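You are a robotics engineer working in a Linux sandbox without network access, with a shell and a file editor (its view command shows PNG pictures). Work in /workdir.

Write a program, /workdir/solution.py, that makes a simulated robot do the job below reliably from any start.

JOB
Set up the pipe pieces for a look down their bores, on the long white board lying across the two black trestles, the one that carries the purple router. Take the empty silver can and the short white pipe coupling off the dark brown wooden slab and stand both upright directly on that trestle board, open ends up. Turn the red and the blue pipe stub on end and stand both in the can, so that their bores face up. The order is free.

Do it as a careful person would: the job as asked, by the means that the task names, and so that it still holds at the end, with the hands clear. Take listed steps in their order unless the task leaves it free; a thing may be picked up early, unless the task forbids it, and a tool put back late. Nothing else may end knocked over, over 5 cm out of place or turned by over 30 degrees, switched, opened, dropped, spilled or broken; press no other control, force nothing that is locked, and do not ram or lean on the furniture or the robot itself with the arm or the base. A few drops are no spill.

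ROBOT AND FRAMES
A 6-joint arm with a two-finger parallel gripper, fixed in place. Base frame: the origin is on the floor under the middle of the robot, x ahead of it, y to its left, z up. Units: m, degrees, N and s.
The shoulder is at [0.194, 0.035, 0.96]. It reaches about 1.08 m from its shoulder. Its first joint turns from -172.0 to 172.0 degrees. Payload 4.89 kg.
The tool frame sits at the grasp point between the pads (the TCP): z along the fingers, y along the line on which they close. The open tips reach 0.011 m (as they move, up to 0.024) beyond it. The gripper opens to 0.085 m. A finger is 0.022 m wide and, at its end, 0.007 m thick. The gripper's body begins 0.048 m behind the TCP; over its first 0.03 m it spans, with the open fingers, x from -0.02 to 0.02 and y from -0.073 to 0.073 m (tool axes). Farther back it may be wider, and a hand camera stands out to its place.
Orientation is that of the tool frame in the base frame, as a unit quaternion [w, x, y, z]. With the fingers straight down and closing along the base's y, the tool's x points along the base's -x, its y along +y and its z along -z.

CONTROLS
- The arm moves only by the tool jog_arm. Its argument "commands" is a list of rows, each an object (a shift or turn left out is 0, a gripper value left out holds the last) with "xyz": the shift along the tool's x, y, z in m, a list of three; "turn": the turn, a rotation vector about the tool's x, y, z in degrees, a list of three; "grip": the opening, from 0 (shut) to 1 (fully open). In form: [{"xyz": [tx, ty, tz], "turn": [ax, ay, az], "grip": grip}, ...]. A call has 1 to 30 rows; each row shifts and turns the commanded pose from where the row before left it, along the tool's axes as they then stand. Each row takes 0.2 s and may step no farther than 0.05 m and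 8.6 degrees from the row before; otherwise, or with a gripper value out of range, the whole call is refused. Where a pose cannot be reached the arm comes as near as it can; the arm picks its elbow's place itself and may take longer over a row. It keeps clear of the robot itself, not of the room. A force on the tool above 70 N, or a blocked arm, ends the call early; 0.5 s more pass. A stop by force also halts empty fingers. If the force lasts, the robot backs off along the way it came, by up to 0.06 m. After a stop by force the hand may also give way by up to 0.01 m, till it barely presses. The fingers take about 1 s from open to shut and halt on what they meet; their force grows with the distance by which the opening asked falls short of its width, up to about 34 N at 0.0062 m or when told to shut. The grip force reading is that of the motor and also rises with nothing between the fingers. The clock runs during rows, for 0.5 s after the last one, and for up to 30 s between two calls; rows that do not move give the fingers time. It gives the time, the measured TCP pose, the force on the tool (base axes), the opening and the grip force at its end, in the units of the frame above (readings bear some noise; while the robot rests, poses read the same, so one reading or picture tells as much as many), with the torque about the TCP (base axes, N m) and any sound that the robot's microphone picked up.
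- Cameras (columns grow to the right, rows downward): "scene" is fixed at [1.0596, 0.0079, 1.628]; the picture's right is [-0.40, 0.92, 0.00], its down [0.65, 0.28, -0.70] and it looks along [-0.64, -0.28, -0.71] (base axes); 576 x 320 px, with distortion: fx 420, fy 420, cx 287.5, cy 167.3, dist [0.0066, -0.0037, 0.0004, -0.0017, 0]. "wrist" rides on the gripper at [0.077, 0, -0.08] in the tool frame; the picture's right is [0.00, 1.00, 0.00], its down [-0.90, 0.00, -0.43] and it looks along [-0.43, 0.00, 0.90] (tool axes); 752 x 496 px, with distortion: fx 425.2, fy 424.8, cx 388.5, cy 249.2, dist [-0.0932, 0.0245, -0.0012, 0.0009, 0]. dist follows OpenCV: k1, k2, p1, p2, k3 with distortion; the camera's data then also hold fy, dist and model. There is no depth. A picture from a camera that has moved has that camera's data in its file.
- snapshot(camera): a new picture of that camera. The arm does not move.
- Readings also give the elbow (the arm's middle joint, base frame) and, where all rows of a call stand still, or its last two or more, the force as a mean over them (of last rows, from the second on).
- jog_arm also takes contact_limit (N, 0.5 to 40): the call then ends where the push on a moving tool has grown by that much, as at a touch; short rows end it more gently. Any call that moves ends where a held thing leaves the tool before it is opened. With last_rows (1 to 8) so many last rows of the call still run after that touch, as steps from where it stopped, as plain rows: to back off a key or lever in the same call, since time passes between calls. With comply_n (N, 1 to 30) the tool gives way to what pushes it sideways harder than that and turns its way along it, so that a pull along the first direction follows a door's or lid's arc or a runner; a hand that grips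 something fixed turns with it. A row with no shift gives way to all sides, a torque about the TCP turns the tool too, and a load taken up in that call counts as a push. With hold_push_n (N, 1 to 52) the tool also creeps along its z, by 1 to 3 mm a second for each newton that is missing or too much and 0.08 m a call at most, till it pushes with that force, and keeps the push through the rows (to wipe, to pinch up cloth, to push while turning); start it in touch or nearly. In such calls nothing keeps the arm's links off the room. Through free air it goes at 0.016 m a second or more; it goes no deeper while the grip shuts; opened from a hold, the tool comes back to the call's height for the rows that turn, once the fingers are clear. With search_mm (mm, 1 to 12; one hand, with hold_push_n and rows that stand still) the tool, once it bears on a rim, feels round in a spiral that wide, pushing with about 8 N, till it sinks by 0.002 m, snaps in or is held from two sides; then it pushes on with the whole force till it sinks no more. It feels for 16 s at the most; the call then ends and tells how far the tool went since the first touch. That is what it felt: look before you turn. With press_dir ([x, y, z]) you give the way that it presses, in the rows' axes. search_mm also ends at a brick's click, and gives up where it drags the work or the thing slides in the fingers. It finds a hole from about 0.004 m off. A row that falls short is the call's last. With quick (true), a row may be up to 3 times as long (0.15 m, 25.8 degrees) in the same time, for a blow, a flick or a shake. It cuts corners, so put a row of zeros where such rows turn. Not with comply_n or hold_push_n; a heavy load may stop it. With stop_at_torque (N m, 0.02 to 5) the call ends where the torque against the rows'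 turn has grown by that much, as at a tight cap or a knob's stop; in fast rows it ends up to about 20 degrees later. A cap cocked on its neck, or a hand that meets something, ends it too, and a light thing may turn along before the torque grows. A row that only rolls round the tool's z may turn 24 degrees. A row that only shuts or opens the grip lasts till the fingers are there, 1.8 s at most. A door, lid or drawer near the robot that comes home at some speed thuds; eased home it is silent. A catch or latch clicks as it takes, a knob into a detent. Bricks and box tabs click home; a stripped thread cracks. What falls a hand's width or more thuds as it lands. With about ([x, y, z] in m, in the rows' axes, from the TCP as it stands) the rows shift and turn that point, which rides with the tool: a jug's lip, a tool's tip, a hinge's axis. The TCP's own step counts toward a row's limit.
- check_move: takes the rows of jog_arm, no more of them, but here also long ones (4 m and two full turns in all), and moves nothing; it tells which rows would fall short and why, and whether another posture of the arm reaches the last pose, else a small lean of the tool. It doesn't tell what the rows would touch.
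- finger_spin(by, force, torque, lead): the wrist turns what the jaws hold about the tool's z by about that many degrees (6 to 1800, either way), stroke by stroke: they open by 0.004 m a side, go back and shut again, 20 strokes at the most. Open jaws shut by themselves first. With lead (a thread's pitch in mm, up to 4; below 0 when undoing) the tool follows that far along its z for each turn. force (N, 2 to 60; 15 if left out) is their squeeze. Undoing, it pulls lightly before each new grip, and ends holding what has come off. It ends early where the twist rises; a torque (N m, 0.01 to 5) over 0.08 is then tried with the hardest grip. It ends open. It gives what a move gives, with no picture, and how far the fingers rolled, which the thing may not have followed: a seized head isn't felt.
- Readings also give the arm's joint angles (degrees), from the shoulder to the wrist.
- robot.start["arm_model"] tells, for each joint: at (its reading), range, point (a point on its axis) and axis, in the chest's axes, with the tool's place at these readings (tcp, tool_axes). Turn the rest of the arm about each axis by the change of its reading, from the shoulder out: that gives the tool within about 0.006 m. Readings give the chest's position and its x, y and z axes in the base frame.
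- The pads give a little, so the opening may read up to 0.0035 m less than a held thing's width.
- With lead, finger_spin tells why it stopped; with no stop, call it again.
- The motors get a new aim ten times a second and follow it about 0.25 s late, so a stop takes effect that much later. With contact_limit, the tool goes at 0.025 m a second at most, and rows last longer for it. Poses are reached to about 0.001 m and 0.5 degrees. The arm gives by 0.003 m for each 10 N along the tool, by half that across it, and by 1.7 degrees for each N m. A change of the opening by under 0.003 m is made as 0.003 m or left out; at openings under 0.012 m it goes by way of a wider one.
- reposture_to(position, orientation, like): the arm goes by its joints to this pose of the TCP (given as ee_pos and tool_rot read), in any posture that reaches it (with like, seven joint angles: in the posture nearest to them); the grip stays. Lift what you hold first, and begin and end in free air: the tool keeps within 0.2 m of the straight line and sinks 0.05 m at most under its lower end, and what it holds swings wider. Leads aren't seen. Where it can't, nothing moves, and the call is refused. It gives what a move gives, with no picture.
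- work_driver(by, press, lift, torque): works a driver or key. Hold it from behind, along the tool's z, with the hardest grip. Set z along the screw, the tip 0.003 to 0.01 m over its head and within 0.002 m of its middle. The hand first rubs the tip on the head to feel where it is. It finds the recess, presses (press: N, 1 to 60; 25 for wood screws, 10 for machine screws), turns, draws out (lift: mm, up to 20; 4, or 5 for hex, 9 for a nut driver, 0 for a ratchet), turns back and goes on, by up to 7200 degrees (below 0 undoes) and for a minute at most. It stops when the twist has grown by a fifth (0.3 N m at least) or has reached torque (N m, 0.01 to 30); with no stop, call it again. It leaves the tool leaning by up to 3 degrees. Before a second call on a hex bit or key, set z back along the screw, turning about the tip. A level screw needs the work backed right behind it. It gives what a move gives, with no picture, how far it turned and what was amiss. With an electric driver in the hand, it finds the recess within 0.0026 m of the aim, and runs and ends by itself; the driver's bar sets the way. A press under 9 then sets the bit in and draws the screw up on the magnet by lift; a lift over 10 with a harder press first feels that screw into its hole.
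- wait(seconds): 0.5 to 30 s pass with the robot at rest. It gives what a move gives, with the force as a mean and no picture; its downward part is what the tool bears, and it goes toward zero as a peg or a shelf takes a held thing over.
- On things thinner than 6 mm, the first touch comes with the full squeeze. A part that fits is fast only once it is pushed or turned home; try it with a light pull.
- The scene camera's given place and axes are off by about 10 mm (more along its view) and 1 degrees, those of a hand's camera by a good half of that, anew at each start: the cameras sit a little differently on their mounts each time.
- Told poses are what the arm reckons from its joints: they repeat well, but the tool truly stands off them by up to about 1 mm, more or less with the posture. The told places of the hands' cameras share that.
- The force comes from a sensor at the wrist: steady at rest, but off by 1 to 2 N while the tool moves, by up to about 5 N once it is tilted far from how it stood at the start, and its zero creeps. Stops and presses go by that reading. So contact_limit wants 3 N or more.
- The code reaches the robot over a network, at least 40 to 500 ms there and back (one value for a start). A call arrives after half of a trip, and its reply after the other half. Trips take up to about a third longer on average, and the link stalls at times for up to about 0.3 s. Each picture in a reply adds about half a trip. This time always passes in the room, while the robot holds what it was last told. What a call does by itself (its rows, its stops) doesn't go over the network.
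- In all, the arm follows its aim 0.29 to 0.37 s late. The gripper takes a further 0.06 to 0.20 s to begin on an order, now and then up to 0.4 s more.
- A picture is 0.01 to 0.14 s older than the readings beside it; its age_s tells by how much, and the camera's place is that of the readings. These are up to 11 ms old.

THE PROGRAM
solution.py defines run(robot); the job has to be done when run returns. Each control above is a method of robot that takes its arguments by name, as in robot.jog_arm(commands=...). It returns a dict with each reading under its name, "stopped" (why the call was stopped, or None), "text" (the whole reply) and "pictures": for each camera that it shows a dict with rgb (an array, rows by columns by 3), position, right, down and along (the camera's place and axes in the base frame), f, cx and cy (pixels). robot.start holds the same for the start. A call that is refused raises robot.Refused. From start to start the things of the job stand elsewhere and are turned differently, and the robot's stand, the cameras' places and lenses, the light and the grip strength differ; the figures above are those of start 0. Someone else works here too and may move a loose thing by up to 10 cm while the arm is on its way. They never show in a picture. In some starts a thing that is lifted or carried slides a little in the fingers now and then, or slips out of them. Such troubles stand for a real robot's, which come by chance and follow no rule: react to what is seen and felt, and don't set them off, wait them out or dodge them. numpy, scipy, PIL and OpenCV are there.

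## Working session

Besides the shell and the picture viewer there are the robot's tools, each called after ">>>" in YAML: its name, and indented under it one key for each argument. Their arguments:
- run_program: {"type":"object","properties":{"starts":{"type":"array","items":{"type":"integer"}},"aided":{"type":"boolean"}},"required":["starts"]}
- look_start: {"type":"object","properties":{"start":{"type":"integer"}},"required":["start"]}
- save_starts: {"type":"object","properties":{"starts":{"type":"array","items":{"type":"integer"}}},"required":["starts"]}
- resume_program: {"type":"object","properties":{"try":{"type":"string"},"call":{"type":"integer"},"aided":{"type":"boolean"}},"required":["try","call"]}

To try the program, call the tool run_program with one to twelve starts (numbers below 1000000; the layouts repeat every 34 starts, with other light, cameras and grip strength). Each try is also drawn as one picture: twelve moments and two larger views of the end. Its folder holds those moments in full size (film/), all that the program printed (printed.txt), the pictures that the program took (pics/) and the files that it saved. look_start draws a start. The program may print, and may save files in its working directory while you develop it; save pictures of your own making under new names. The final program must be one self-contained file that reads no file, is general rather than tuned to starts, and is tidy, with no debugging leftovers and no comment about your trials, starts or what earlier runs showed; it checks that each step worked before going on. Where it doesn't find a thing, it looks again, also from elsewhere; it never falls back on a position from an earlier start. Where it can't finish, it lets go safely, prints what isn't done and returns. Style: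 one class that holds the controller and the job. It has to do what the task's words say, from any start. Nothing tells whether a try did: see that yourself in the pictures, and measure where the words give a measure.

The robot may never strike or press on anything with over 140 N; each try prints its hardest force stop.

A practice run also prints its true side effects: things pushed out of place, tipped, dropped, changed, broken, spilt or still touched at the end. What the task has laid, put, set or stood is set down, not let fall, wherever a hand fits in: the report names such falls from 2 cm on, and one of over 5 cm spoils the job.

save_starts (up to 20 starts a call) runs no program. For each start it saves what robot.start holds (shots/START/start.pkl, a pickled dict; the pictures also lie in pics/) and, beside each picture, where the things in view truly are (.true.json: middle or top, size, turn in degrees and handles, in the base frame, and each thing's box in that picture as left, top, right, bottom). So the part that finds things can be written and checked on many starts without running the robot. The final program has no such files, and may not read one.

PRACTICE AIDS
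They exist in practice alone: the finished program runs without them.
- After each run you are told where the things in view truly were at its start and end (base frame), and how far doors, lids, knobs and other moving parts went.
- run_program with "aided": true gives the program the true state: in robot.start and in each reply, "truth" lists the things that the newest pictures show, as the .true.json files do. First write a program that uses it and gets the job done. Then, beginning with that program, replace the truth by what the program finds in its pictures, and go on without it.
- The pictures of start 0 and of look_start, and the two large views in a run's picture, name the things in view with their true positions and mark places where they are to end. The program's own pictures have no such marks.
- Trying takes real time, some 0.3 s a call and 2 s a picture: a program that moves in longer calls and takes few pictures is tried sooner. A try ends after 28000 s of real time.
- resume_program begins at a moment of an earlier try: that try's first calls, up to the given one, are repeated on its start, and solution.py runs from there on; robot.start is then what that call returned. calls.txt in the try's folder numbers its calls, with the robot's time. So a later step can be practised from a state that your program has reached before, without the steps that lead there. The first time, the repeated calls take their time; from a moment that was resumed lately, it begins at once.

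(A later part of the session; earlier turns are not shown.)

```bash
cd /workdir; ls; ls dev; wc -l dev/*.py; cat dev/main.py
```

```text
dev
pics
runs
shots
solution.py
start0
aided1.py
b0.txt
b1.txt
ba.py
base.py
col.py
data.py
events.py
fake.py
head.py
joint.py
joint2.py
kin.py
main.py
mont.py
mounts.pkl
mounts2.pkl
prof.py
sheet.py
sheet0.png
sheet12.png
sheet18.png
sheet24.png
sheet30.png
sheet6.png
t_board.py
truths.py
v.png
vis.py
  112 dev/aided1.py
   41 dev/ba.py
   32 dev/base.py
   35 dev/col.py
    5 dev/data.py
   14 dev/events.py
   15 dev/fake.py
   57 dev/head.py
   37 dev/joint.py
   36 dev/joint2.py
   44 dev/kin.py
  800 dev/main.py
   10 dev/mont.py
   24 dev/prof.py
   20 dev/sheet.py
    5 dev/t_board.py
   12 dev/truths.py
   40 dev/vis.py
 1339 total
"""Stands the can and the coupling on the trestle board, and both pipe stubs in the can."""
from itertools import product
from types import SimpleNamespace

import cv2
import numpy as np
from scipy.ndimage import gaussian_filter1d, map_coordinates
from scipy.optimize import least_squares
from scipy.spatial.transform import Rotation

UP = np.array([0.0, 0.0, 1.0])

# Measures of the things, in m. A stub is measured from the open end of its plastic pipe.
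BOARD_LENGTH, BOARD_WIDTH = 1.55, 0.30
SLAB_HEIGHT = 0.03
ROUTER_RADIUS, ROUTER_HEIGHT, ROUTER_WAIST = 0.085, 0.25, 0.125
TUBES = {
    "can": SimpleNamespace(radius=0.040, bore=0.0376, height=0.120, grip_depth=0.021),
    "coupling": SimpleNamespace(radius=0.028, bore=0.0245, height=0.045, grip_depth=0.012),
}
CAN_FLOOR = 0.004
STUBS = ("red", "blue")
STUB_LENGTH, STUB_RADIUS, NUT_REACH = 0.140, 0.009, 0.012
PIPE_END, RING_START, RING_END, NUT_START, NUT_END = 0.082, 0.0665, 0.0735, 0.112, 0.126
PIPE_RADIUS, BRASS_RADIUS = 0.008, 0.0055

# Hue, its allowed spread (degrees) and the least saturation, with the board taken as white.
COLOURS = {"red": (3, 11, 0.36), "blue": (220, 20, 0.33), "brass": (42, 11, 0.38),
           "purple": (292, 22, 0.18)}

# The hand. PAD_EDGES are straight pieces of an open pad's outline, in the tool frame.
FULL_OPENING = 0.085
PAD_EDGES = (((0.011, 0.0472, 0.008), (0.011, 0.0438, 0.008), 6),
             ((0.0055, 0.0425, 0.0113), (-0.005, 0.0425, 0.0113), 8),
             ((-0.0108, 0.0425, 0.003), (-0.0108, 0.0425, -0.012), 12),
             ((0.011, 0.0491, 0.0015), (0.011, 0.0491, 0.006), 5))

SLANT, END_GRIP = 45, 0.020     # how a stub is taken to be turned on end: degrees, m from its end
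HOVER = 0.055                   # height over a grasp from which the last look is taken
CELL = 0.002                    # cell size of the map of the board
ATTEMPTS = 6


class PipeJob:
    """Controller and job. A step that cannot go on raises RuntimeError and is then begun anew."""

    def __init__(self, robot):
        self.robot = robot
        self.reading = robot.start
        self.read_arm_model(robot.start)
        wrist = robot.start["pictures"]["wrist"]
        self.told_mount = np.linalg.inv(self.pose) @ self.camera_pose(wrist)
        self.mount_error = np.eye(4)
        self.white = np.full(3, 150.0)
        self.board = None       # pose of the middle of the board's top, x along its length
        self.cells = None       # points of the map, and for each whether it is bare board
        self.bare = None
        self.gap = None         # each cell's distance from the nearest low obstacle
        self.router = None
        self.rims = {}          # middle of the upper rim of can and coupling
        self.lying = {}         # frames of lying stubs: origin at the open end, z toward the brass
        self.standing = {}      # tops of the stubs in the can, from the can's axis
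        self.feet = {}          # where their feet were set down, from the can's axis
        self.held = None        # frame of the stub in the hand, in the tool frame

    # ---------------------------------------------------------------- geometry

    @staticmethod
    def unit(vector):
        return vector / np.linalg.norm(vector, axis=-1, keepdims=True)

    @staticmethod
    def heading(angle):
        return np.stack([np.cos(angle), np.sin(angle), np.zeros_like(angle)], -1)

    @staticmethod
    def bearing(vector):
        return np.arctan2(vector[1], vector[0])

    @staticmethod
    def transform(shift, turn=(0.0, 0.0, 0.0)):
        pose = np.eye(4)
        pose[:3, :3], pose[:3, 3] = Rotation.from_rotvec(turn).as_matrix(), shift
        return pose

    @staticmethod
    def shifted(pose, shift):
        pose = pose.copy()
        pose[:3, 3] += shift
        return pose

    @staticmethod
    def placed(pose, points):
        return points @ pose[:3, :3].T + pose[:3, 3]

    def frame(self, origin, x, z):
        z = self.unit(z)
        x = self.unit(x - (x @ z) * z)
        pose = self.transform(origin)
        pose[:3, :3] = np.column_stack([x, np.cross(z, x), z])
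        return pose

    def slanted(self, origin, ahead, slant):
        """Tool pose with the fingers toward ahead, slant degrees down, the camera over them."""
        cos, sin = np.cos(np.radians(slant)), np.sin(np.radians(slant))
        return self.frame(origin, sin * ahead + cos * UP, cos * ahead - sin * UP)

    @staticmethod
    def segment_distance(points, start, end):
        line = end - start
        share = np.clip((points - start) @ line / (line @ line), 0, 1)
        return np.linalg.norm(points - start - share[..., None] * line, axis=-1)

    @property
    def level(self):
        return self.board[2, 3]

    def on_board(self, points):
        """Points in the board's frame."""
        return self.placed(np.linalg.inv(self.board), points)

    def edge_distance(self, points):
        local = np.abs(self.on_board(points))
        return np.minimum(BOARD_LENGTH / 2 - local[..., 0], BOARD_WIDTH / 2 - local[..., 1])

    @staticmethod
    def along_stub(stub, distance):
        return stub[:3, 3] + np.multiply.outer(distance, stub[:3, 2])

    # ---------------------------------------------------------------- the arm

    @property
    def pose(self):
        w, x, y, z = self.reading["tool_rot"]
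        return self.transform(self.reading["ee_pos"], Rotation.from_quat([x, y, z, w]).as_rotvec())

    def read_arm_model(self, start):
        model = start["arm_model"]
        used = [i for i, axis in enumerate(model["axis"]) if np.any(axis)]
        chest = np.array(start["chest axes"])
        self.home = np.radians(model["at"])[used]
        self.home_pose = self.pose
        self.joint_points = np.array(model["point"])[used] @ chest + start["chest position"]
        self.joint_axes = self.unit(np.array(model["axis"])[used] @ chest)
        self.joint_range = np.radians(model["range"])[used] + np.radians([4, -4])
        self.joint_range[2] = np.radians([14, 150])     # neither stretched out nor folded up
        self.joint_range[4] = np.radians([20, 160])     # the wrist's axes stay out of line

    def outward(self, point):
        """Bearing of a point from the arm's first axis."""
        return self.bearing(point - self.joint_points[0])

    def radius_of(self, points):
        return np.linalg.norm((points - self.joint_points[0])[..., :2], axis=-1)

    def forward(self, joints):
        """Tool pose, and each joint's point and axis."""
        turns = Rotation.from_rotvec(self.joint_axes * (joints - self.home)[:, None]).as_matrix()
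        motion, points, axes = np.eye(4), [], []
        for turn, point, axis in zip(turns, self.joint_points, self.joint_axes):
            points.append(self.placed(motion, point))
            axes.append(motion[:3, :3] @ axis)
            motion[:3, 3] += motion[:3, :3] @ (point - turn @ point)
            motion[:3, :3] = motion[:3, :3] @ turn
        return motion @ self.home_pose, np.array(points), np.array(axes)

    def inverse(self, pose, seed=None, strict=True):
        """Joint angles for a tool pose, or None if it is out of reach."""
        joints = self.home.copy() if seed is None else seed.copy()
        if seed is None:
            swing = self.outward(pose[:3, 3]) - self.outward(self.home_pose[:3, 3])
            joints[0] += (swing + np.pi) % (2 * np.pi) - np.pi
            x = self.forward(joints)[0][:3, 0]
            joints[5] -= np.arctan2(x @ pose[:3, 1], x @ pose[:3, 0])
        for _ in range(30):
            now, points, axes = self.forward(joints)
            turn = Rotation.from_matrix(pose[:3, :3] @ now[:3, :3].T).as_rotvec()
            error = np.r_[pose[:3, 3] - now[:3, 3], 0.3 * turn]
            if np.linalg.norm(error) < 1e-4:
                joints[5] = (joints[5] + np.pi) % (2 * np.pi) - np.pi
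                inside = (joints > self.joint_range[:, 0]) & (joints < self.joint_range[:, 1])
                return joints if inside.all() or not strict else None
            slope = np.vstack([np.cross(axes, now[:3, 3] - points).T, 0.3 * axes.T])
            step = np.linalg.solve(slope.T @ slope + 1e-4 * np.eye(6), slope.T @ error)
            joints += step * min(1.0, 0.5 / np.abs(step).max())
            joints[2], joints[4] = max(joints[2], 0.03), np.clip(joints[4], 0.1, 3.0)
        return None

    # ---------------------------------------------------------------- room to move

    @staticmethod
    def tip_reach(opening):
        """How far the finger tips stand beyond the TCP."""
        return np.sqrt(0.06 ** 2 - (opening / 2 - 0.005) ** 2) - 0.036

    def hand_balls(self, opening):
        """The hand as balls (x, y, z, radius) in the tool frame."""
        pad, tip = opening / 2, self.tip_reach(opening)
        finger = [(x, pad + y, tip - z, 0.002) for x, y, z in
                  product((-0.009, 0, 0.009), (0.002, 0.0055), np.linspace(0.003, 0.035, 7))]
        finger += [(x, pad + 0.009, tip - z, 0.005) for x, z in
                   product((-0.003, 0.003), (0.012, 0.02, 0.028))]
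        finger += [(x, pad + 0.013, tip - 0.044, 0.011) for x in (-0.005, 0.005)]
        finger += [(0, pad + 0.015, tip - 0.062, 0.018), (0, 0.033 + pad / 2, -0.065, 0.02)]
        body = [(0, 0, -0.065, 0.022), (0, 0, -0.11, 0.045), (0, 0, -0.15, 0.045),
                (0, 0, -0.195, 0.048), (0.083, 0, -0.093, 0.028), (0.055, 0, -0.115, 0.015),
                (-0.042, 0, -0.11, 0.03)]
        return np.vstack([finger, np.array(finger) * [1, -1, 1, 1], body])

    def body_balls(self, pose, joints, opening):
        """Hand, held stub, wrist and forearm as balls in the base frame."""
        balls = self.hand_balls(opening)
        if self.held is not None:
            spine = self.along_stub(self.held, np.linspace(0.005, STUB_LENGTH - 0.005, 12))
            balls = np.vstack([balls, np.c_[spine, np.full(len(spine), STUB_RADIUS)]])
        points = self.forward(joints)[1]
        arm = np.vstack([points[4], np.linspace(points[3], points[2], 6)])
        return (np.vstack([self.placed(pose, balls[:, :3]), arm]),
                np.r_[balls[:, 3], 0.07, 0.07, np.full(5, 0.06)])

    def tall_things(self):
        """Upright cylinders by name: a point on the axis, the radius, the top's height."""
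        things = {name: (rim, TUBES[name].radius, rim[2]) for name, rim in self.rims.items()}
        if self.standing and "can" in things:
            rim, radius, top = things["can"]
            things["can"] = (rim, radius + 0.004, top + 0.025)
        if self.router is not None:
            things["router"] = (self.router, ROUTER_RADIUS, self.level + ROUTER_HEIGHT)
        return things

    def room(self, points, skip=None):
        """Each point's distance from the nearest thing on the board, but for the one skipped."""
        local = self.on_board(points)
        cell = (local[..., :2] + [BOARD_LENGTH / 2, BOARD_WIDTH / 2]) / CELL
        gap = map_coordinates(self.gap, [cell[..., 1], cell[..., 0]], order=1, mode="nearest")
        gap = np.hypot(gap, np.maximum(-self.edge_distance(points), 0))
        room = np.hypot(gap, np.maximum(local[..., 2] - SLAB_HEIGHT, 0))
        for name, (centre, radius, top) in self.tall_things().items():
            if name != skip:
                beside = np.linalg.norm((points - centre)[..., :2], axis=-1) - radius
                room = np.minimum(room, np.hypot(np.maximum(beside, 0),
                                                 np.maximum(points[..., 2] - top, 0)))
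        for name, stub in self.lying.items():
            if name != skip:
                ends = self.along_stub(stub, np.array([0, STUB_LENGTH]))
                room = np.minimum(room, self.segment_distance(points, *ends) - STUB_RADIUS)
        return room

    def clearance(self, pose, opening, skip=None):
        """Least distance of the robot from the things at a pose; -1 if that is out of reach."""
        joints = self.inverse(pose)
        if joints is None:
            return -1.0
        points, radii = self.body_balls(pose, joints, opening)
        return (self.room(points, skip) - radii).min()

    # ---------------------------------------------------------------- moving

    def rows_through(self, poses):
        rows = []
        for start, end in zip([self.pose] + poses, poses):
            step = np.linalg.inv(start) @ end
            turn = Rotation.from_matrix(step[:3, :3]).as_rotvec(degrees=True)
            rows.append({"xyz": step[:3, 3].tolist(), "turn": turn.tolist()})
        return rows

    def follow(self, poses, touch=None):
        """Goes through the poses. Tells whether a touch of that many N ended the move."""
        limit = {"contact_limit": touch} if touch else {}
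        for first in range(0, len(poses), 30):
            part = poses[first:first + 30]
            self.reading = self.robot.jog_arm(commands=self.rows_through(part), **limit)
            stopped = self.reading["stopped"]
            if stopped and touch and "as much as was asked" in stopped:
                return True
            if stopped:
                raise RuntimeError(stopped)
            if np.linalg.norm(self.pose[:3, 3] - part[-1][:3, 3]) > 0.008:
                raise RuntimeError("the arm fell short of its aim")
        return False

    def glide(self, goal, step=0.02, touch=None):
        """Goes straight to a near pose, in rows of that length."""
        start = self.pose
        way = goal[:3, 3] - start[:3, 3]
        turn = Rotation.from_matrix(goal[:3, :3] @ start[:3, :3].T).as_rotvec()
        count = int(max(np.linalg.norm(way) / step, np.linalg.norm(turn) / 0.06)) + 1
        poses = []
        for share in np.arange(1, count + 1) / count:
            pose = self.shifted(start, share * way)
            pose[:3, :3] = Rotation.from_rotvec(share * turn).as_matrix() @ start[:3, :3]
            poses.append(pose)
        return self.follow(poses, touch)

    def rise(self, height, step=0.02):
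        """Goes up by that height, or by as much of it as is in reach."""
        for share in (1.0, 0.7, 0.4):
            goal = self.shifted(self.pose, share * height * UP)
            if self.inverse(goal) is not None:
                break
        self.glide(goal, step)

    def feel_down(self, goal, beyond=0.008):
        """Goes down till the tool touches, slowly near the goal. Gives its height over the goal."""
< truncated lines 360-600 >
...rray([0.011, 0, self.tip_reach(0) + 0.002])
        row = self.project(view.lens, self.told_mount @ self.mount_error, tip)[1]
        return np.broadcast_to(np.arange(len(view.grey))[:, None] < row, view.grey.shape)

    def board_grid(self, pitch, height, border=0.0):
        along = np.arange(-BOARD_LENGTH / 2 - border, BOARD_LENGTH / 2 + border + 1e-6, pitch)
        across = np.arange(-BOARD_WIDTH / 2 - border, BOARD_WIDTH / 2 + border + 1e-6, pitch)
        along, across = np.meshgrid(along, across)
        return self.placed(self.board, np.stack([along, across, np.full_like(along, height)], -1))

    def balance_white(self, views):
        points = self.board_grid(0.01, 0, border=-0.02)
        colours = np.vstack([self.sample(view, view.rgb, points).reshape(-1, 3) for view in views])
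        self.white = self.white * np.nanmedian(colours, axis=0)

    def clear_map(self):
        self.cells = self.board_grid(CELL, 0.012)
        self.bare = np.zeros(self.cells.shape[:2], bool)
        self.gap = np.zeros(self.bare.shape, np.float32)
        self.slope = np.full(self.bare.shape, np.inf)

    def hidden_by(self, view, centre, radius, top):
        """Mask of the pixels that an upright cylinder covers."""
        ring = centre * [1, 1, 0] + radius * self.heading(np.linspace(0, 2 * np.pi, 24))
        hull = self.project(view.lens, view.pose, np.vstack([ring + self.level * UP, ring + top * UP]))
        mask = np.zeros(view.grey.shape, np.uint8)
        if np.abs(hull).max() < 1e4:
            cv2.fillConvexPoly(mask, cv2.convexHull(hull.astype(np.int32)), 1)
        return mask > 0

    def update_map(self, view):
        """Notes which cells show bare board; the slab and other low things do not."""
        usable = self.past_hand(view).copy()
        for centre, radius, top in self.tall_things().values():
            usable &= ~self.hidden_by(view, centre, radius + 0.004, top + 0.004)
        rgb = self.sample(view, np.where(usable[..., None], view.rgb, np.nan), self.cells)
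        sight = self.cells - view.pose[:3, 3]
        slope = np.linalg.norm(sight[..., :2], axis=-1) / np.maximum(-sight[..., 2], 1e-3)
        seen = np.isfinite(rgb[..., 0]) & (slope < np.clip(self.slope, 0.7, 1.5))
        if seen.sum() < 100:
            return
        rgb = np.nan_to_num(rgb, nan=1.0)
        value = rgb.max(axis=2) + 1e-3
        saturation = 1 - rgb.min(axis=2) / value
        value /= max(np.percentile(value[seen], 80), 0.7)
        other = (saturation > 0.3) | ((saturation > 0.15) & (value < 0.62)) | (value < 0.3)
        other &= self.edge_distance(self.cells) > 0.006 + 0.012 * slope
        for stub in self.lying.values():
            ends = self.along_stub(stub, np.array([0, STUB_LENGTH]))
            other &= self.segment_distance(self.cells, *ends) > 0.018
        self.bare[seen], self.slope[seen] = ~other[seen], slope[seen]
        blocked = cv2.morphologyEx(np.uint8(~self.bare), cv2.MORPH_OPEN, np.ones((3, 3), np.uint8))
        self.gap = CELL * cv2.distanceTransform(1 - blocked, cv2.DIST_L2, cv2.DIST_MASK_PRECISE)

    # ---------------------------------------------------------------- finding the things

    def find_router(self, view):
        count, _, stats, centres = cv2.connectedComponentsWithStats(np.uint8(self.coloured(view, "purple")))
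        for blob in sorted(range(1, count), key=lambda i: -stats[i, cv2.CC_STAT_AREA])[:2]:
            point = self.cast(view, centres[blob], self.level + ROUTER_WAIST)
            scale = np.linalg.norm(point - view.pose[:3, 3]) / view.lens[0, 0]
            if stats[blob, cv2.CC_STAT_AREA] * scale ** 2 > 0.001 and self.edge_distance(point) > 0:
                return point
        return None

    def fit_rim(self, view, name, guess, reaches=(6, 3, 2)):
        """Fits a tube's upper rim; gives its middle and the share of it that was seen."""
        tube = TUBES[name]
        angles = np.linspace(0, 2 * np.pi, 60, endpoint=False)
        circles = [(tube.bore, 0.01)] + [(tube.radius - 0.0004, -0.01)] * (name == "coupling")
        points = np.vstack([radius * self.heading(angles) for radius, _ in circles])
        ahead = np.vstack([radius * self.heading(angles + turn) for radius, turn in circles])

        def outline(centre):
            return [self.project(view.lens, view.pose, centre + p) for p in (points, ahead)]

        centre, hits = self.fit_edges([view.grey], 0, outline, guess, reaches, np.zeros(3), weakest=0.008)
        return centre, np.nan_to_num(hits).mean()

    def find_rim(self, view, name):
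        """Middle of the upper rim of a tube that stands on the board or the slab, or None."""
        tube, pitch = TUBES[name], 0.00125
        ticks = np.arange(-36, 37) * pitch
        x, y = np.meshgrid(ticks, ticks)
        radius = np.hypot(x, y) + 1e-9
        ring = np.exp(-0.5 * ((radius - tube.bore) / pitch) ** 2)
        if name == "coupling":
            ring -= 0.6 * np.exp(-0.5 * ((radius - tube.radius) / pitch) ** 2)
        ring /= np.abs(ring).sum()
        best, best_share = None, 0.6
        for foot in (0, SLAB_HEIGHT / 2, SLAB_HEIGHT):
            points = self.board_grid(pitch, foot + tube.height, border=0.04)
            top = cv2.GaussianBlur(self.sample(view, np.log(view.grey + 0.1), points), (0, 0), 0.6)
            down, right = np.nan_to_num(np.gradient(top))
            size = np.hypot(right, down) + 0.02
            score = sum(cv2.filter2D(slope / size, -1, np.float32(ring * way / radius))
                        for slope, way in ((right, x), (down, y)))
            if score.max() < 0.2:
                continue
            rim, share = self.fit_rim(view, name, points[np.unravel_index(score.argmax(), score.shape)])
            if share > best_share and -0.012 < rim[2] - tube.height - self.level < SLAB_HEIGHT + 0.012:
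                best, best_share = rim, share
        return best

    def stub_axes(self, view, ends, axes, distances):
        """Points along stubs, with the directions across them and toward the camera there."""
        spine = ends[..., None, :] + distances[:, None] * axes[..., None, :]
        across = self.unit(np.cross(view.pose[:3, 3] - spine, axes[..., None, :]))
        return spine, across, np.cross(axes[..., None, :], across)

    def match_stub(self, view, colour, ends, axes):
        """For each place of a stub, how well the colours on and beside it agree with a stub's."""
        distance, side = (a.ravel() for a in np.meshgrid(np.arange(-0.0095, 0.15, 0.004),
                                                         (-1.35, -0.6, 0, 0.6, 1.35)))
        radius = np.where(distance < PIPE_END, PIPE_RADIUS, BRASS_RADIUS)
        radius[(distance > NUT_START) & (distance < NUT_END)] = STUB_RADIUS
        on = (np.abs(side) < 1) & (distance > 0) & (distance < STUB_LENGTH)
        pipe = on & (distance < PIPE_END) & ((distance < RING_START) | (distance > RING_END))
        brass = on & (distance > PIPE_END)
        spine, across, facing = self.stub_axes(view, ends, axes, distance)
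        points = spine + radius[:, None] * (side[:, None] * across + facing * np.sqrt(
            np.maximum(1 - side[:, None] ** 2, 0)))
        score = 0
        for name, part in ((colour, pipe), ("brass", brass)):
            seen = np.nan_to_num(self.sample(view, self.coloured(view, name), points))
            score = score + (seen[:, part].sum(axis=1) - seen[:, ~part].sum(axis=1)) / part.sum() / 2
        return score

    def fit_stub(self, view, colour, guess, stiffness):
        """Fits a stub's outline; gives its frame and the share of the outline that was seen."""
        red, green, blue = cv2.split(view.rgb)
        pipe = red - green if colour == "red" else blue - red
        images = [np.maximum(tint, 0) / (view.value + 0.5) for tint in (pipe, green - blue)]
        sides = [(s, PIPE_RADIUS, 0) for s in np.linspace(0.005, RING_START - 0.005, 12)]
        sides += [(s, BRASS_RADIUS, 1) for s in (0.09, 0.094, 0.098, 0.102, 0.134)]
        sides += [(s, STUB_RADIUS, 1) for s in (0.117, 0.121)]
        steps = [(0, PIPE_RADIUS, 0, -1), (RING_START, STUB_RADIUS, 0, 1),
                 (RING_END, STUB_RADIUS, 0, -1), (STUB_LENGTH, BRASS_RADIUS, 1, 1)]
        side_at, side_radius, side_layer, side_way = np.array(
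            [row + (way,) for row in sides for way in (1, -1)]).T
        step_at, step_radius, step_layer, step_way, step_off = np.array(
            [row + (off,) for row in steps for off in (-0.3, -0.1, 0.1, 0.3)]).T
        is_end = (step_at == 0) | (step_at == STUB_LENGTH)

        def frame_at(change):
            middle = self.transform([0, 0, STUB_LENGTH / 2])
            return guess @ middle @ self.transform(change[:3], np.r_[change[3:], 0]) @ np.linalg.inv(middle)

        def outline(change):
            stub = frame_at(change)
            end, axis = stub[:3, 3], stub[:3, 2]
            spine, across, _ = self.stub_axes(view, end, axis, side_at)
            flank = spine + (side_way * side_radius)[:, None] * across
            flank_ahead = flank - 1e-4 * side_way[:, None] * axis
            spine, across, facing = self.stub_axes(view, end, axis, step_at)
            shows_face = step_way * ((view.pose[:3, 3] - spine) @ axis) > 0
            height = np.where(is_end, np.where(shows_face, -1, 1) * (step_radius - 0.0008),
                              step_radius - 0.0008 * shows_face)
            step = spine + (step_off * step_radius)[:, None] * across + height[:, None] * facing
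            step_ahead = step + 1e-4 * step_way[:, None] * across
            return [self.project(view.lens, view.pose, np.vstack(p))
                    for p in ((flank, step), (flank_ahead, step_ahead))]

        change, hits = self.fit_edges(images, np.r_[side_layer, step_layer], outline, np.zeros(5),
                                      (7, 4, 3), np.array(stiffness), weakest=0.008)
        return frame_at(change), np.nan_to_num(hits).mean()

    def find_lying_stub(self, view, colour):
        """Frame of a stub that lies on the board or on something low, or None."""
        mask = self.coloured(view, colour)
        if colour in self.standing and "can" in self.rims:
            mask[self.hidden_by(view, *self.tall_things()["can"])] = 0
        points = self.board_grid(CELL, STUB_RADIUS, border=0.07)
        top = np.uint8(np.nan_to_num(self.sample(view, mask, points)) > 0.5)
        top = cv2.morphologyEx(top, cv2.MORPH_CLOSE, np.ones((7, 7), np.uint8))
        count, labels, stats, _ = cv2.connectedComponentsWithStats(top)
        for blob in sorted(range(1, count), key=lambda i: -stats[i, cv2.CC_STAT_AREA])[:3]:
            if not 0.0005 < stats[blob, cv2.CC_STAT_AREA] * CELL ** 2 < 0.004:
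                continue
            patch = points[labels == blob]
            centre = patch.mean(axis=0)
            angle = self.bearing(np.linalg.svd(patch - centre, full_matrices=False)[2][0])
            sight = (view.pose[:3, 3] - centre) / (view.pose[2, 3] - centre[2])
            back, turn, flip, rise = np.array(list(product(
                np.arange(0.025, 0.057, 0.002), np.radians(np.arange(-4, 4.1, 2)), (0, np.pi),
                (0, SLAB_HEIGHT / 2, SLAB_HEIGHT)))).T
            axes = self.heading(angle + turn + flip)
            ends = centre + rise[:, None] * sight - back[:, None] * axes
            score = self.match_stub(view, colour, ends, axes) - 0.5 * rise
            best = score.argmax()
            if score[best] < 0.55:
                continue
            stub, share = self.fit_stub(view, colour, self.frame(ends[best], -UP, axes[best]),
                                        (20, 0, 0, 0, 2))
            heights = self.along_stub(stub, np.array([0, STUB_LENGTH]))[:, 2] - self.level - STUB_RADIUS
            if heights.max() < 0.006 + 0.03 * (view.pose[2, 3] - self.level):
                flat = self.frame(centre - back[best] * axes[best], -UP, axes[best])
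                stub, share = self.fit_stub(view, colour, flat, (1e4, 0, 0, 0, 1e3))
            if share > 0.5:
                return stub
        return None

    def measure_held(self, view, colour):
        """Finds how the stub sits in the fingers now."""
        stub = self.pose @ self.held
        slide, sink, turn = np.array(list(product(
            np.arange(-0.012, 0.025, 0.002), np.arange(-0.009, 0.0091, 0.003),
            np.radians(np.arange(-45, 46, 3))))).T
        axes = np.cos(turn)[:, None] * stub[:3, 2] + np.sin(turn)[:, None] * stub[:3, 0]
        grip = (np.array([0, 0, self.tip_reach(0.016)]) - self.held[:3, 3]) @ self.held[:3, 2]
        ends = (self.along_stub(stub, grip) + sink[:, None] * stub[:3, 0]
                + (slide - grip)[:, None] * axes)
        score = self.match_stub(view, colour, ends, axes) - 0.1 * np.abs(turn) - 2 * np.abs(sink)
        best = score.argmax()
        stub, share = self.fit_stub(view, colour, self.frame(ends[best], stub[:3, 0], axes[best]),
                                    (100, 100, 0, 10, 3))
        if score[best] < 0.35 or share < 0.35:
            raise RuntimeError(f"the {colour} stub is not seen in the hand")
        self.held = np.linalg.inv(self.pose) @ stub

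    def find_standing_stub(self, view, colour):
        """Where the top of a stub stands in the can, from the can's axis, or None."""
        pitch = 0.0005
        ticks = np.arange(-100, 101) * pitch
        offsets = np.stack(np.meshgrid(ticks, ticks) + (np.zeros((len(ticks),) * 2),), -1)
        height = CAN_FLOOR + STUB_LENGTH - TUBES["can"].height
        points = self.rims["can"] + height * UP + offsets
        mask = self.coloured(view, colour)
        radius = np.linalg.norm(offsets, axis=-1)
        near = radius[76:125, 76:125]
        disc, halo = np.float32(near < 0.0065), np.float32((near > 0.0085) & (near < 0.012))
        bright = np.nan_to_num(self.sample(view, mask * view.value, points))
        filled = cv2.filter2D(np.nan_to_num(self.sample(view, mask, points)), -1, disc / disc.sum())
        score = cv2.filter2D(bright, -1, disc / disc.sum() - 0.7 * halo / halo.sum())
        score[(filled < 0.75) | (radius > TUBES["can"].radius)] = 0
        return offsets[np.unravel_index(score.argmax(), score.shape)] if score.max() > 0.08 else None

    def observe(self, view):
        """Notes the things that a picture shows, and gives their names."""
        seen = set()
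        router = self.find_router(view)
        if router is not None:
            self.router = router
        for name in TUBES:
            rim = self.find_rim(view, name)
            if rim is not None:
                self.rims[name] = rim
                seen.add(name)
        for colour in STUBS:
            stub = self.find_lying_stub(view, colour)
            if stub is not None:
                self.lying[colour] = stub
                self.standing.pop(colour, None)
                seen.add(colour)
        self.update_map(view)
        return seen
```

```bash
cd /workdir/dev; cat fake.py t_board.py data.py; cat aided1.py
```

```text
import sys,json,pickle,time,numpy as np,cv2
sys.path.insert(0,'/workdir/dev')
import main as M
from main import PipeJob,UP
from types import SimpleNamespace as NS
def start(s): return pickle.load(open(f'/workdir/shots/{s}/start.pkl','rb'))
def truth(s):
    T={}
    for c in('scene','wrist'):
        for t in json.load(open(f'/workdir/shots/{s}/pics/000_{c}.true.json'))['things']: T[t['name']]=t
    return T
def job(s): return PipeJob(NS(start=start(s),Refused=ValueError,check_move=lambda commands:{}))
def board_err(j,b):
    y=np.radians(b['yaw']); d=j.board[:3,3]-b['centre']-UP*0.01; u=np.array([np.cos(y),np.sin(y),0])
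    return np.round([1000*d@u,1000*d@np.cross(UP,u),1000*d[2],(np.degrees(j.bearing(j.board[:3,0])-y)+90)%180-90],1)
from fake import *
import os
for s in sorted(int(x) for x in os.listdir('/workdir/shots'))[int(sys.argv[1])::2]:
    j=job(s); t=time.time(); j.guess_board([j.view_of(p) for p in j.robot.start['pictures'].values()])
    print(s,board_err(j,truth(s)['primed board']),round(time.time()-t,1),flush=True)
import pickle,glob,numpy as np,cv2,sys
sys.path.insert(0,'/workdir/dev')
from base import pose_of
RUNS=['runs/005_start0']+sorted(glob.glob('/workdir/runs/006_start*'))
def load(d): return pickle.load(open((d if d[0]=='/' else '/workdir/'+d)+'/log.pkl','rb'))
import cv2
UP=np.array([0,0,1.])
def tip(w): return 0.024-0.06+np.sqrt(0.06**2-(w/2-0.005)**2)
def unit(a): return np.array([np.cos(a),np.sin(a),0])
def sh(T,d):
    T=T.copy(); T[:3,3]+=d; return T
def slant(p,d,al):
    al=np.radians(al); return mk(p,np.sin(al)*d+np.cos(al)*UP,np.cos(al)*d-np.sin(al)*UP)
class J:
    def __init__(s,robot):
        s.robot=robot; s.r=robot.start; s.arm=Arm(s.r); s.log=[]; s.tr={}; s.upd(s.r)
    def upd(s,r):
        for t in r.get('truth',[]): s.tr[t['name']]=t
    @property
    def T(s): return pose_of(s.r)
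    @property
    def q(s): return np.radians(np.array(s.r['joint angles'])[s.arm.idx])
    def follow(s,poses,**k):
        while poses:
            part,poses=poses[:30],poses[30:]; A=s.T; rows=[]
            for Bp in part:
                D=np.linalg.inv(A)@Bp; rows.append({'xyz':D[:3,3].tolist(),'turn':np.degrees(Rot.from_matrix(D[:3,:3]).as_rotvec()).tolist()}); A=Bp
            s.r=s.robot.jog_arm(commands=rows,**k)
            print('  jog',len(rows),s.r['stopped'],'err',np.round(1000*(s.T[:3,3]-A[:3,3]),1),'F',s.r['force'],'w',s.r['width'],s.r['gripper_force'],'t',s.r['time'])
            if s.r['stopped']: print(s.r['text']); return False
        return True
    def go(s,Tg,step=0.03,**k):
        A=s.T; q0=s.q; q1=s.arm.ik(Tg,q0)
        if q1 is None: raise RuntimeError('no ik')
        n=max(1,int(np.ceil(max(np.linalg.norm(Tg[:3,3]-A[:3,3])/step,np.abs(q1-q0).sum()/np.radians(6)))))
        poses=[]
        for t in np.arange(1,n+1)/n:
            P=s.arm.fk(q0+(q1-q0)*t)[0] if n>1 and np.abs(q1-q0)[[0,4,5]].max()>0.3 else None
            R=A[:3,:3]@Rot.from_rotvec(Rot.from_matrix(A[:3,:3].T@Tg[:3,:3]).as_rotvec()*t).as_matrix() if P is None else P[:3,:3]
            P=np.eye(4);P[:3,:3]=R;P[:3,3]=A[:3,3]+(Tg[:3,3]-A[:3,3])*t; poses.append(P)
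        poses[-1]=Tg
        return s.follow(poses,**k)
    def grip(s,w):
        s.r=s.robot.jog_arm(commands=[{'grip':w/0.085}]); print('  grip',w,s.r['width'],s.r['gripper_force'],s.r['force'],s.r['stopped'])
    def snap(s,tag,c='wrist'):
        r=s.robot.snapshot(camera=c); s.upd(r); s.log.append(dict(tag=tag,pic=r['pictures'][c],r={k:v for k,v in s.r.items() if k not in('pictures','truth')},truth=dict(s.tr),seen=[t['name'] for t in r['truth']]))
    def c(s,n): return np.array(s.tr[n]['centre'])
    def rad(s,p): return np.arctan2(p[1],p[0]-0.06)
    def look(s,p,dist,tag,az=0,al=90):
        for a in (al,al-15,al-30,al-45):
            T=slant(np.zeros(3),-unit(s.rad(p)+az),180-a)
            T[:3,3]=p-T[:3,:3]@(np.array([0.077,0,-0.08])+dist*np.array([-np.sin(0.28),0,np.cos(0.28)]))
            q=s.arm.ik(T,s.q)
            if q is not None and q[2]>0.4: break
        s.go(T); s.snap(tag)
    def tube(s,n,h,goal,dia):
        p=s.c(n); top=p+UP*h/2
        s.look(top,0.3,n+' far')
        for k in range(2):
            top=s.c(n)+UP*h/2; G=slant(top,-unit(np.radians(s.tr['primed board']['yaw'])+(np.pi/2 if n.startswith('stir') else np.pi/2))*np.sign(unit(np.radians(s.tr['primed board']['yaw'])+np.pi/2)@unit(s.rad(p))),90)
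            if n.startswith('stir') : pass
            s.go(sh(G,UP*0.04)); s.snap(n+' near')
        G=sh(G,-UP*(0.018 if dia>0.07 else 0.008))
        s.go(G,step=0.004,contact_limit=4); s.grip(0); s.snap(n+' gripped')
        s.go(sh(G,UP*0.012),step=0.005); s.snap(n+' lifted'); print(s.robot.wait(seconds=0.5)['text'])
        H=sh(G,UP*0.012); H[:2,3]=goal[:2]; s.go(H,step=0.02); s.snap(n+' carried')
        s.go(sh(H,-UP*0.034),step=0.005,contact_limit=4); s.go(sh(H,-UP*0.05),step=0.001,contact_limit=3); print('touch z',s.T[2,3]-(G[2,3]-0.03))
        s.grip(0.085); s.go(sh(s.T,UP*0.06),step=0.01); s.snap(n+' placed'); s.go(sh(s.T,UP*0.12)); s.look(s.c(n)+UP*h/2,0.3,n+' placed far')
    def stubpose(s,n,g,al,sg=1):
        a=unit(np.radians(s.tr[n]['yaw'])); p=s.c(n)+(g-0.07)*a; T=slant(p,sg*a,al); ca=np.cos(np.radians(al)); sa=np.sin(np.radians(al))
        T[:3,3]-=T[:3,:3]@np.array([-0.011*1.414*ca,0,tip(0.016)]); T[2,3]=0.809+0.0015+tip(0.016)*sa+0.011*abs(ca); return T
    def pick(s,n,g,al,sg):
        s.grip(0.04)
        G=s.stubpose(n,g,al,sg); s.go(sh(G,UP*0.15) if s.arm.ik(sh(G,UP*0.15),s.q) is not None else sh(G,UP*0.08))
        for k in range(2):
            s.go(sh(G,UP*0.05)); s.snap(n+' near'); G=s.stubpose(n,g,al,sg)
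        s.go(sh(G,UP*0.004),step=0.004,contact_limit=4); s.go(sh(G,-UP*0.006),step=0.001,contact_limit=3); print('touch z',s.T[2,3]-G[2,3])
        s.go(sh(s.T,UP*0.002)); s.grip(0); s.snap(n+' gripped'); G=s.T
        s.go(sh(G,UP*0.05),step=0.01); s.snap(n+' lifted'); print(s.tr[n]); r=s.robot.wait(seconds=0.5); print(r['mean force'],r['moment'])
        return G
    def stub(s,n,foot,spot):
        s.grip(0.085); s.look(s.c(n),0.33,n+' far')
        def ok(T):
            q=s.arm.ik(T,s.q); return q is not None and q[2]>0.35 and abs(q[5])<2.95
        if not(ok(s.stubpose(n,0.02,45)) and ok(sh(s.stubpose(n,0.02,45),UP*0.1))):
            for al,sg in((90,1),(90,-1),(75,1),(75,-1),(60,1),(60,-1),(45,1),(45,-1)):
                if ok(sh(s.stubpose(n,0.06,al,sg),UP*0.08)): break
            a=np.radians(s.tr[n]['yaw']); G=s.pick(n,0.06,al,sg)
            for da in(1.2,-1.2,0.7,-0.7,1.7,-1.7):
                H=G.copy(); H[:3,:3]=rod(UP,s.rad(spot)+da-a)@G[:3,:3]; H[:2,3]=spot[:2]
                if ok(H): break
            s.go(sh(H,UP*0.05),step=0.02); s.go(sh(H,UP*0.005),step=0.005,contact_limit=4); s.go(sh(H,-UP*0.005),step=0.001,contact_limit=3)
            s.grip(0.035); s.go(sh(s.T,UP*0.15)); s.grip(0.085); s.look(s.c(n),0.33,n+' far')
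        a=unit(np.radians(s.tr[n]['yaw'])); S=mk(s.c(n)+0.07*a,-UP,a)
        G=s.pick(n,0.02,45,1); rel=np.linalg.inv(G)@S
        can=s.c('stir stick can'); d=unit(s.rad(can)); lean=np.radians(foot[1])
        ax=-(np.cos(lean)*UP+np.sin(lean)*d)
        F=mk(can-UP*0.058+d*foot[0],d,ax); I=F@np.linalg.inv(rel)
        s.go(sh(s.T,UP*0.1)); s.go(sh(I,UP*0.15),step=0.02); s.snap(n+' over can'); s.snap(n+' over can','scene'); print(s.tr[n],s.tr['stir stick can'])
        s.go(sh(I,UP*0.008),step=0.005,contact_limit=4); s.go(sh(I,-UP*0.01),step=0.001,contact_limit=3); print('touch z',s.T[2,3]-I[2,3]); s.snap(n+' in can')
        s.grip(0.024); s.snap(n+' released'); s.go(sh(s.T,-s.T[:3,2]*0.03+UP*0.02),step=0.005); s.go(sh(s.T,UP*0.06)); s.snap(n+' left'); s.grip(0.085)
        s.look(can+UP*0.06,0.25,n+' check'); print(s.tr[n])
    def run(s):
        b=s.tr['primed board']; bc=s.c('primed board')+UP*0.01; u=unit(np.radians(b['yaw'])); v=np.cross(UP,u)
        if (s.c('drain coupling')-bc)@u<0: u=-u
        if (s.c('drain coupling')-bc)@v<0: v=-v
        s.look(bc+0.5*u,0.5,'survey'); s.look(bc+0.2*u,0.5,'survey',az=0.8); s.look(bc+0.2*u,0.45,'survey',az=-0.8,al=70); s.look(bc-0.1*u,0.5,'survey')
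        s.look(bc-0.1*u,0.3,'survey')
        T=slant(bc-0.08*u+UP*0.06,-unit(s.rad(bc)),90); s.go(T); s.snap('fingers'); s.grip(0.04); s.snap('fingers40'); s.grip(0); s.snap('fingers0'); s.grip(0.085); s.go(sh(T,UP*0.2))
        s.tube('stir stick can',0.12,bc-0.03*u+0.02*v,0.08)
        s.tube('drain coupling',0.045,bc+0.12*u-0.08*v,0.056)
        s.stub('red pipe stub',(0.014,5),bc+0.38*u)
        s.stub('blue pipe stub',(-0.008,4),bc+0.38*u)
def run(robot):
    j=J(robot)
    try: j.run()
    finally: pickle.dump(j.log,open('log.pkl','wb'))
```

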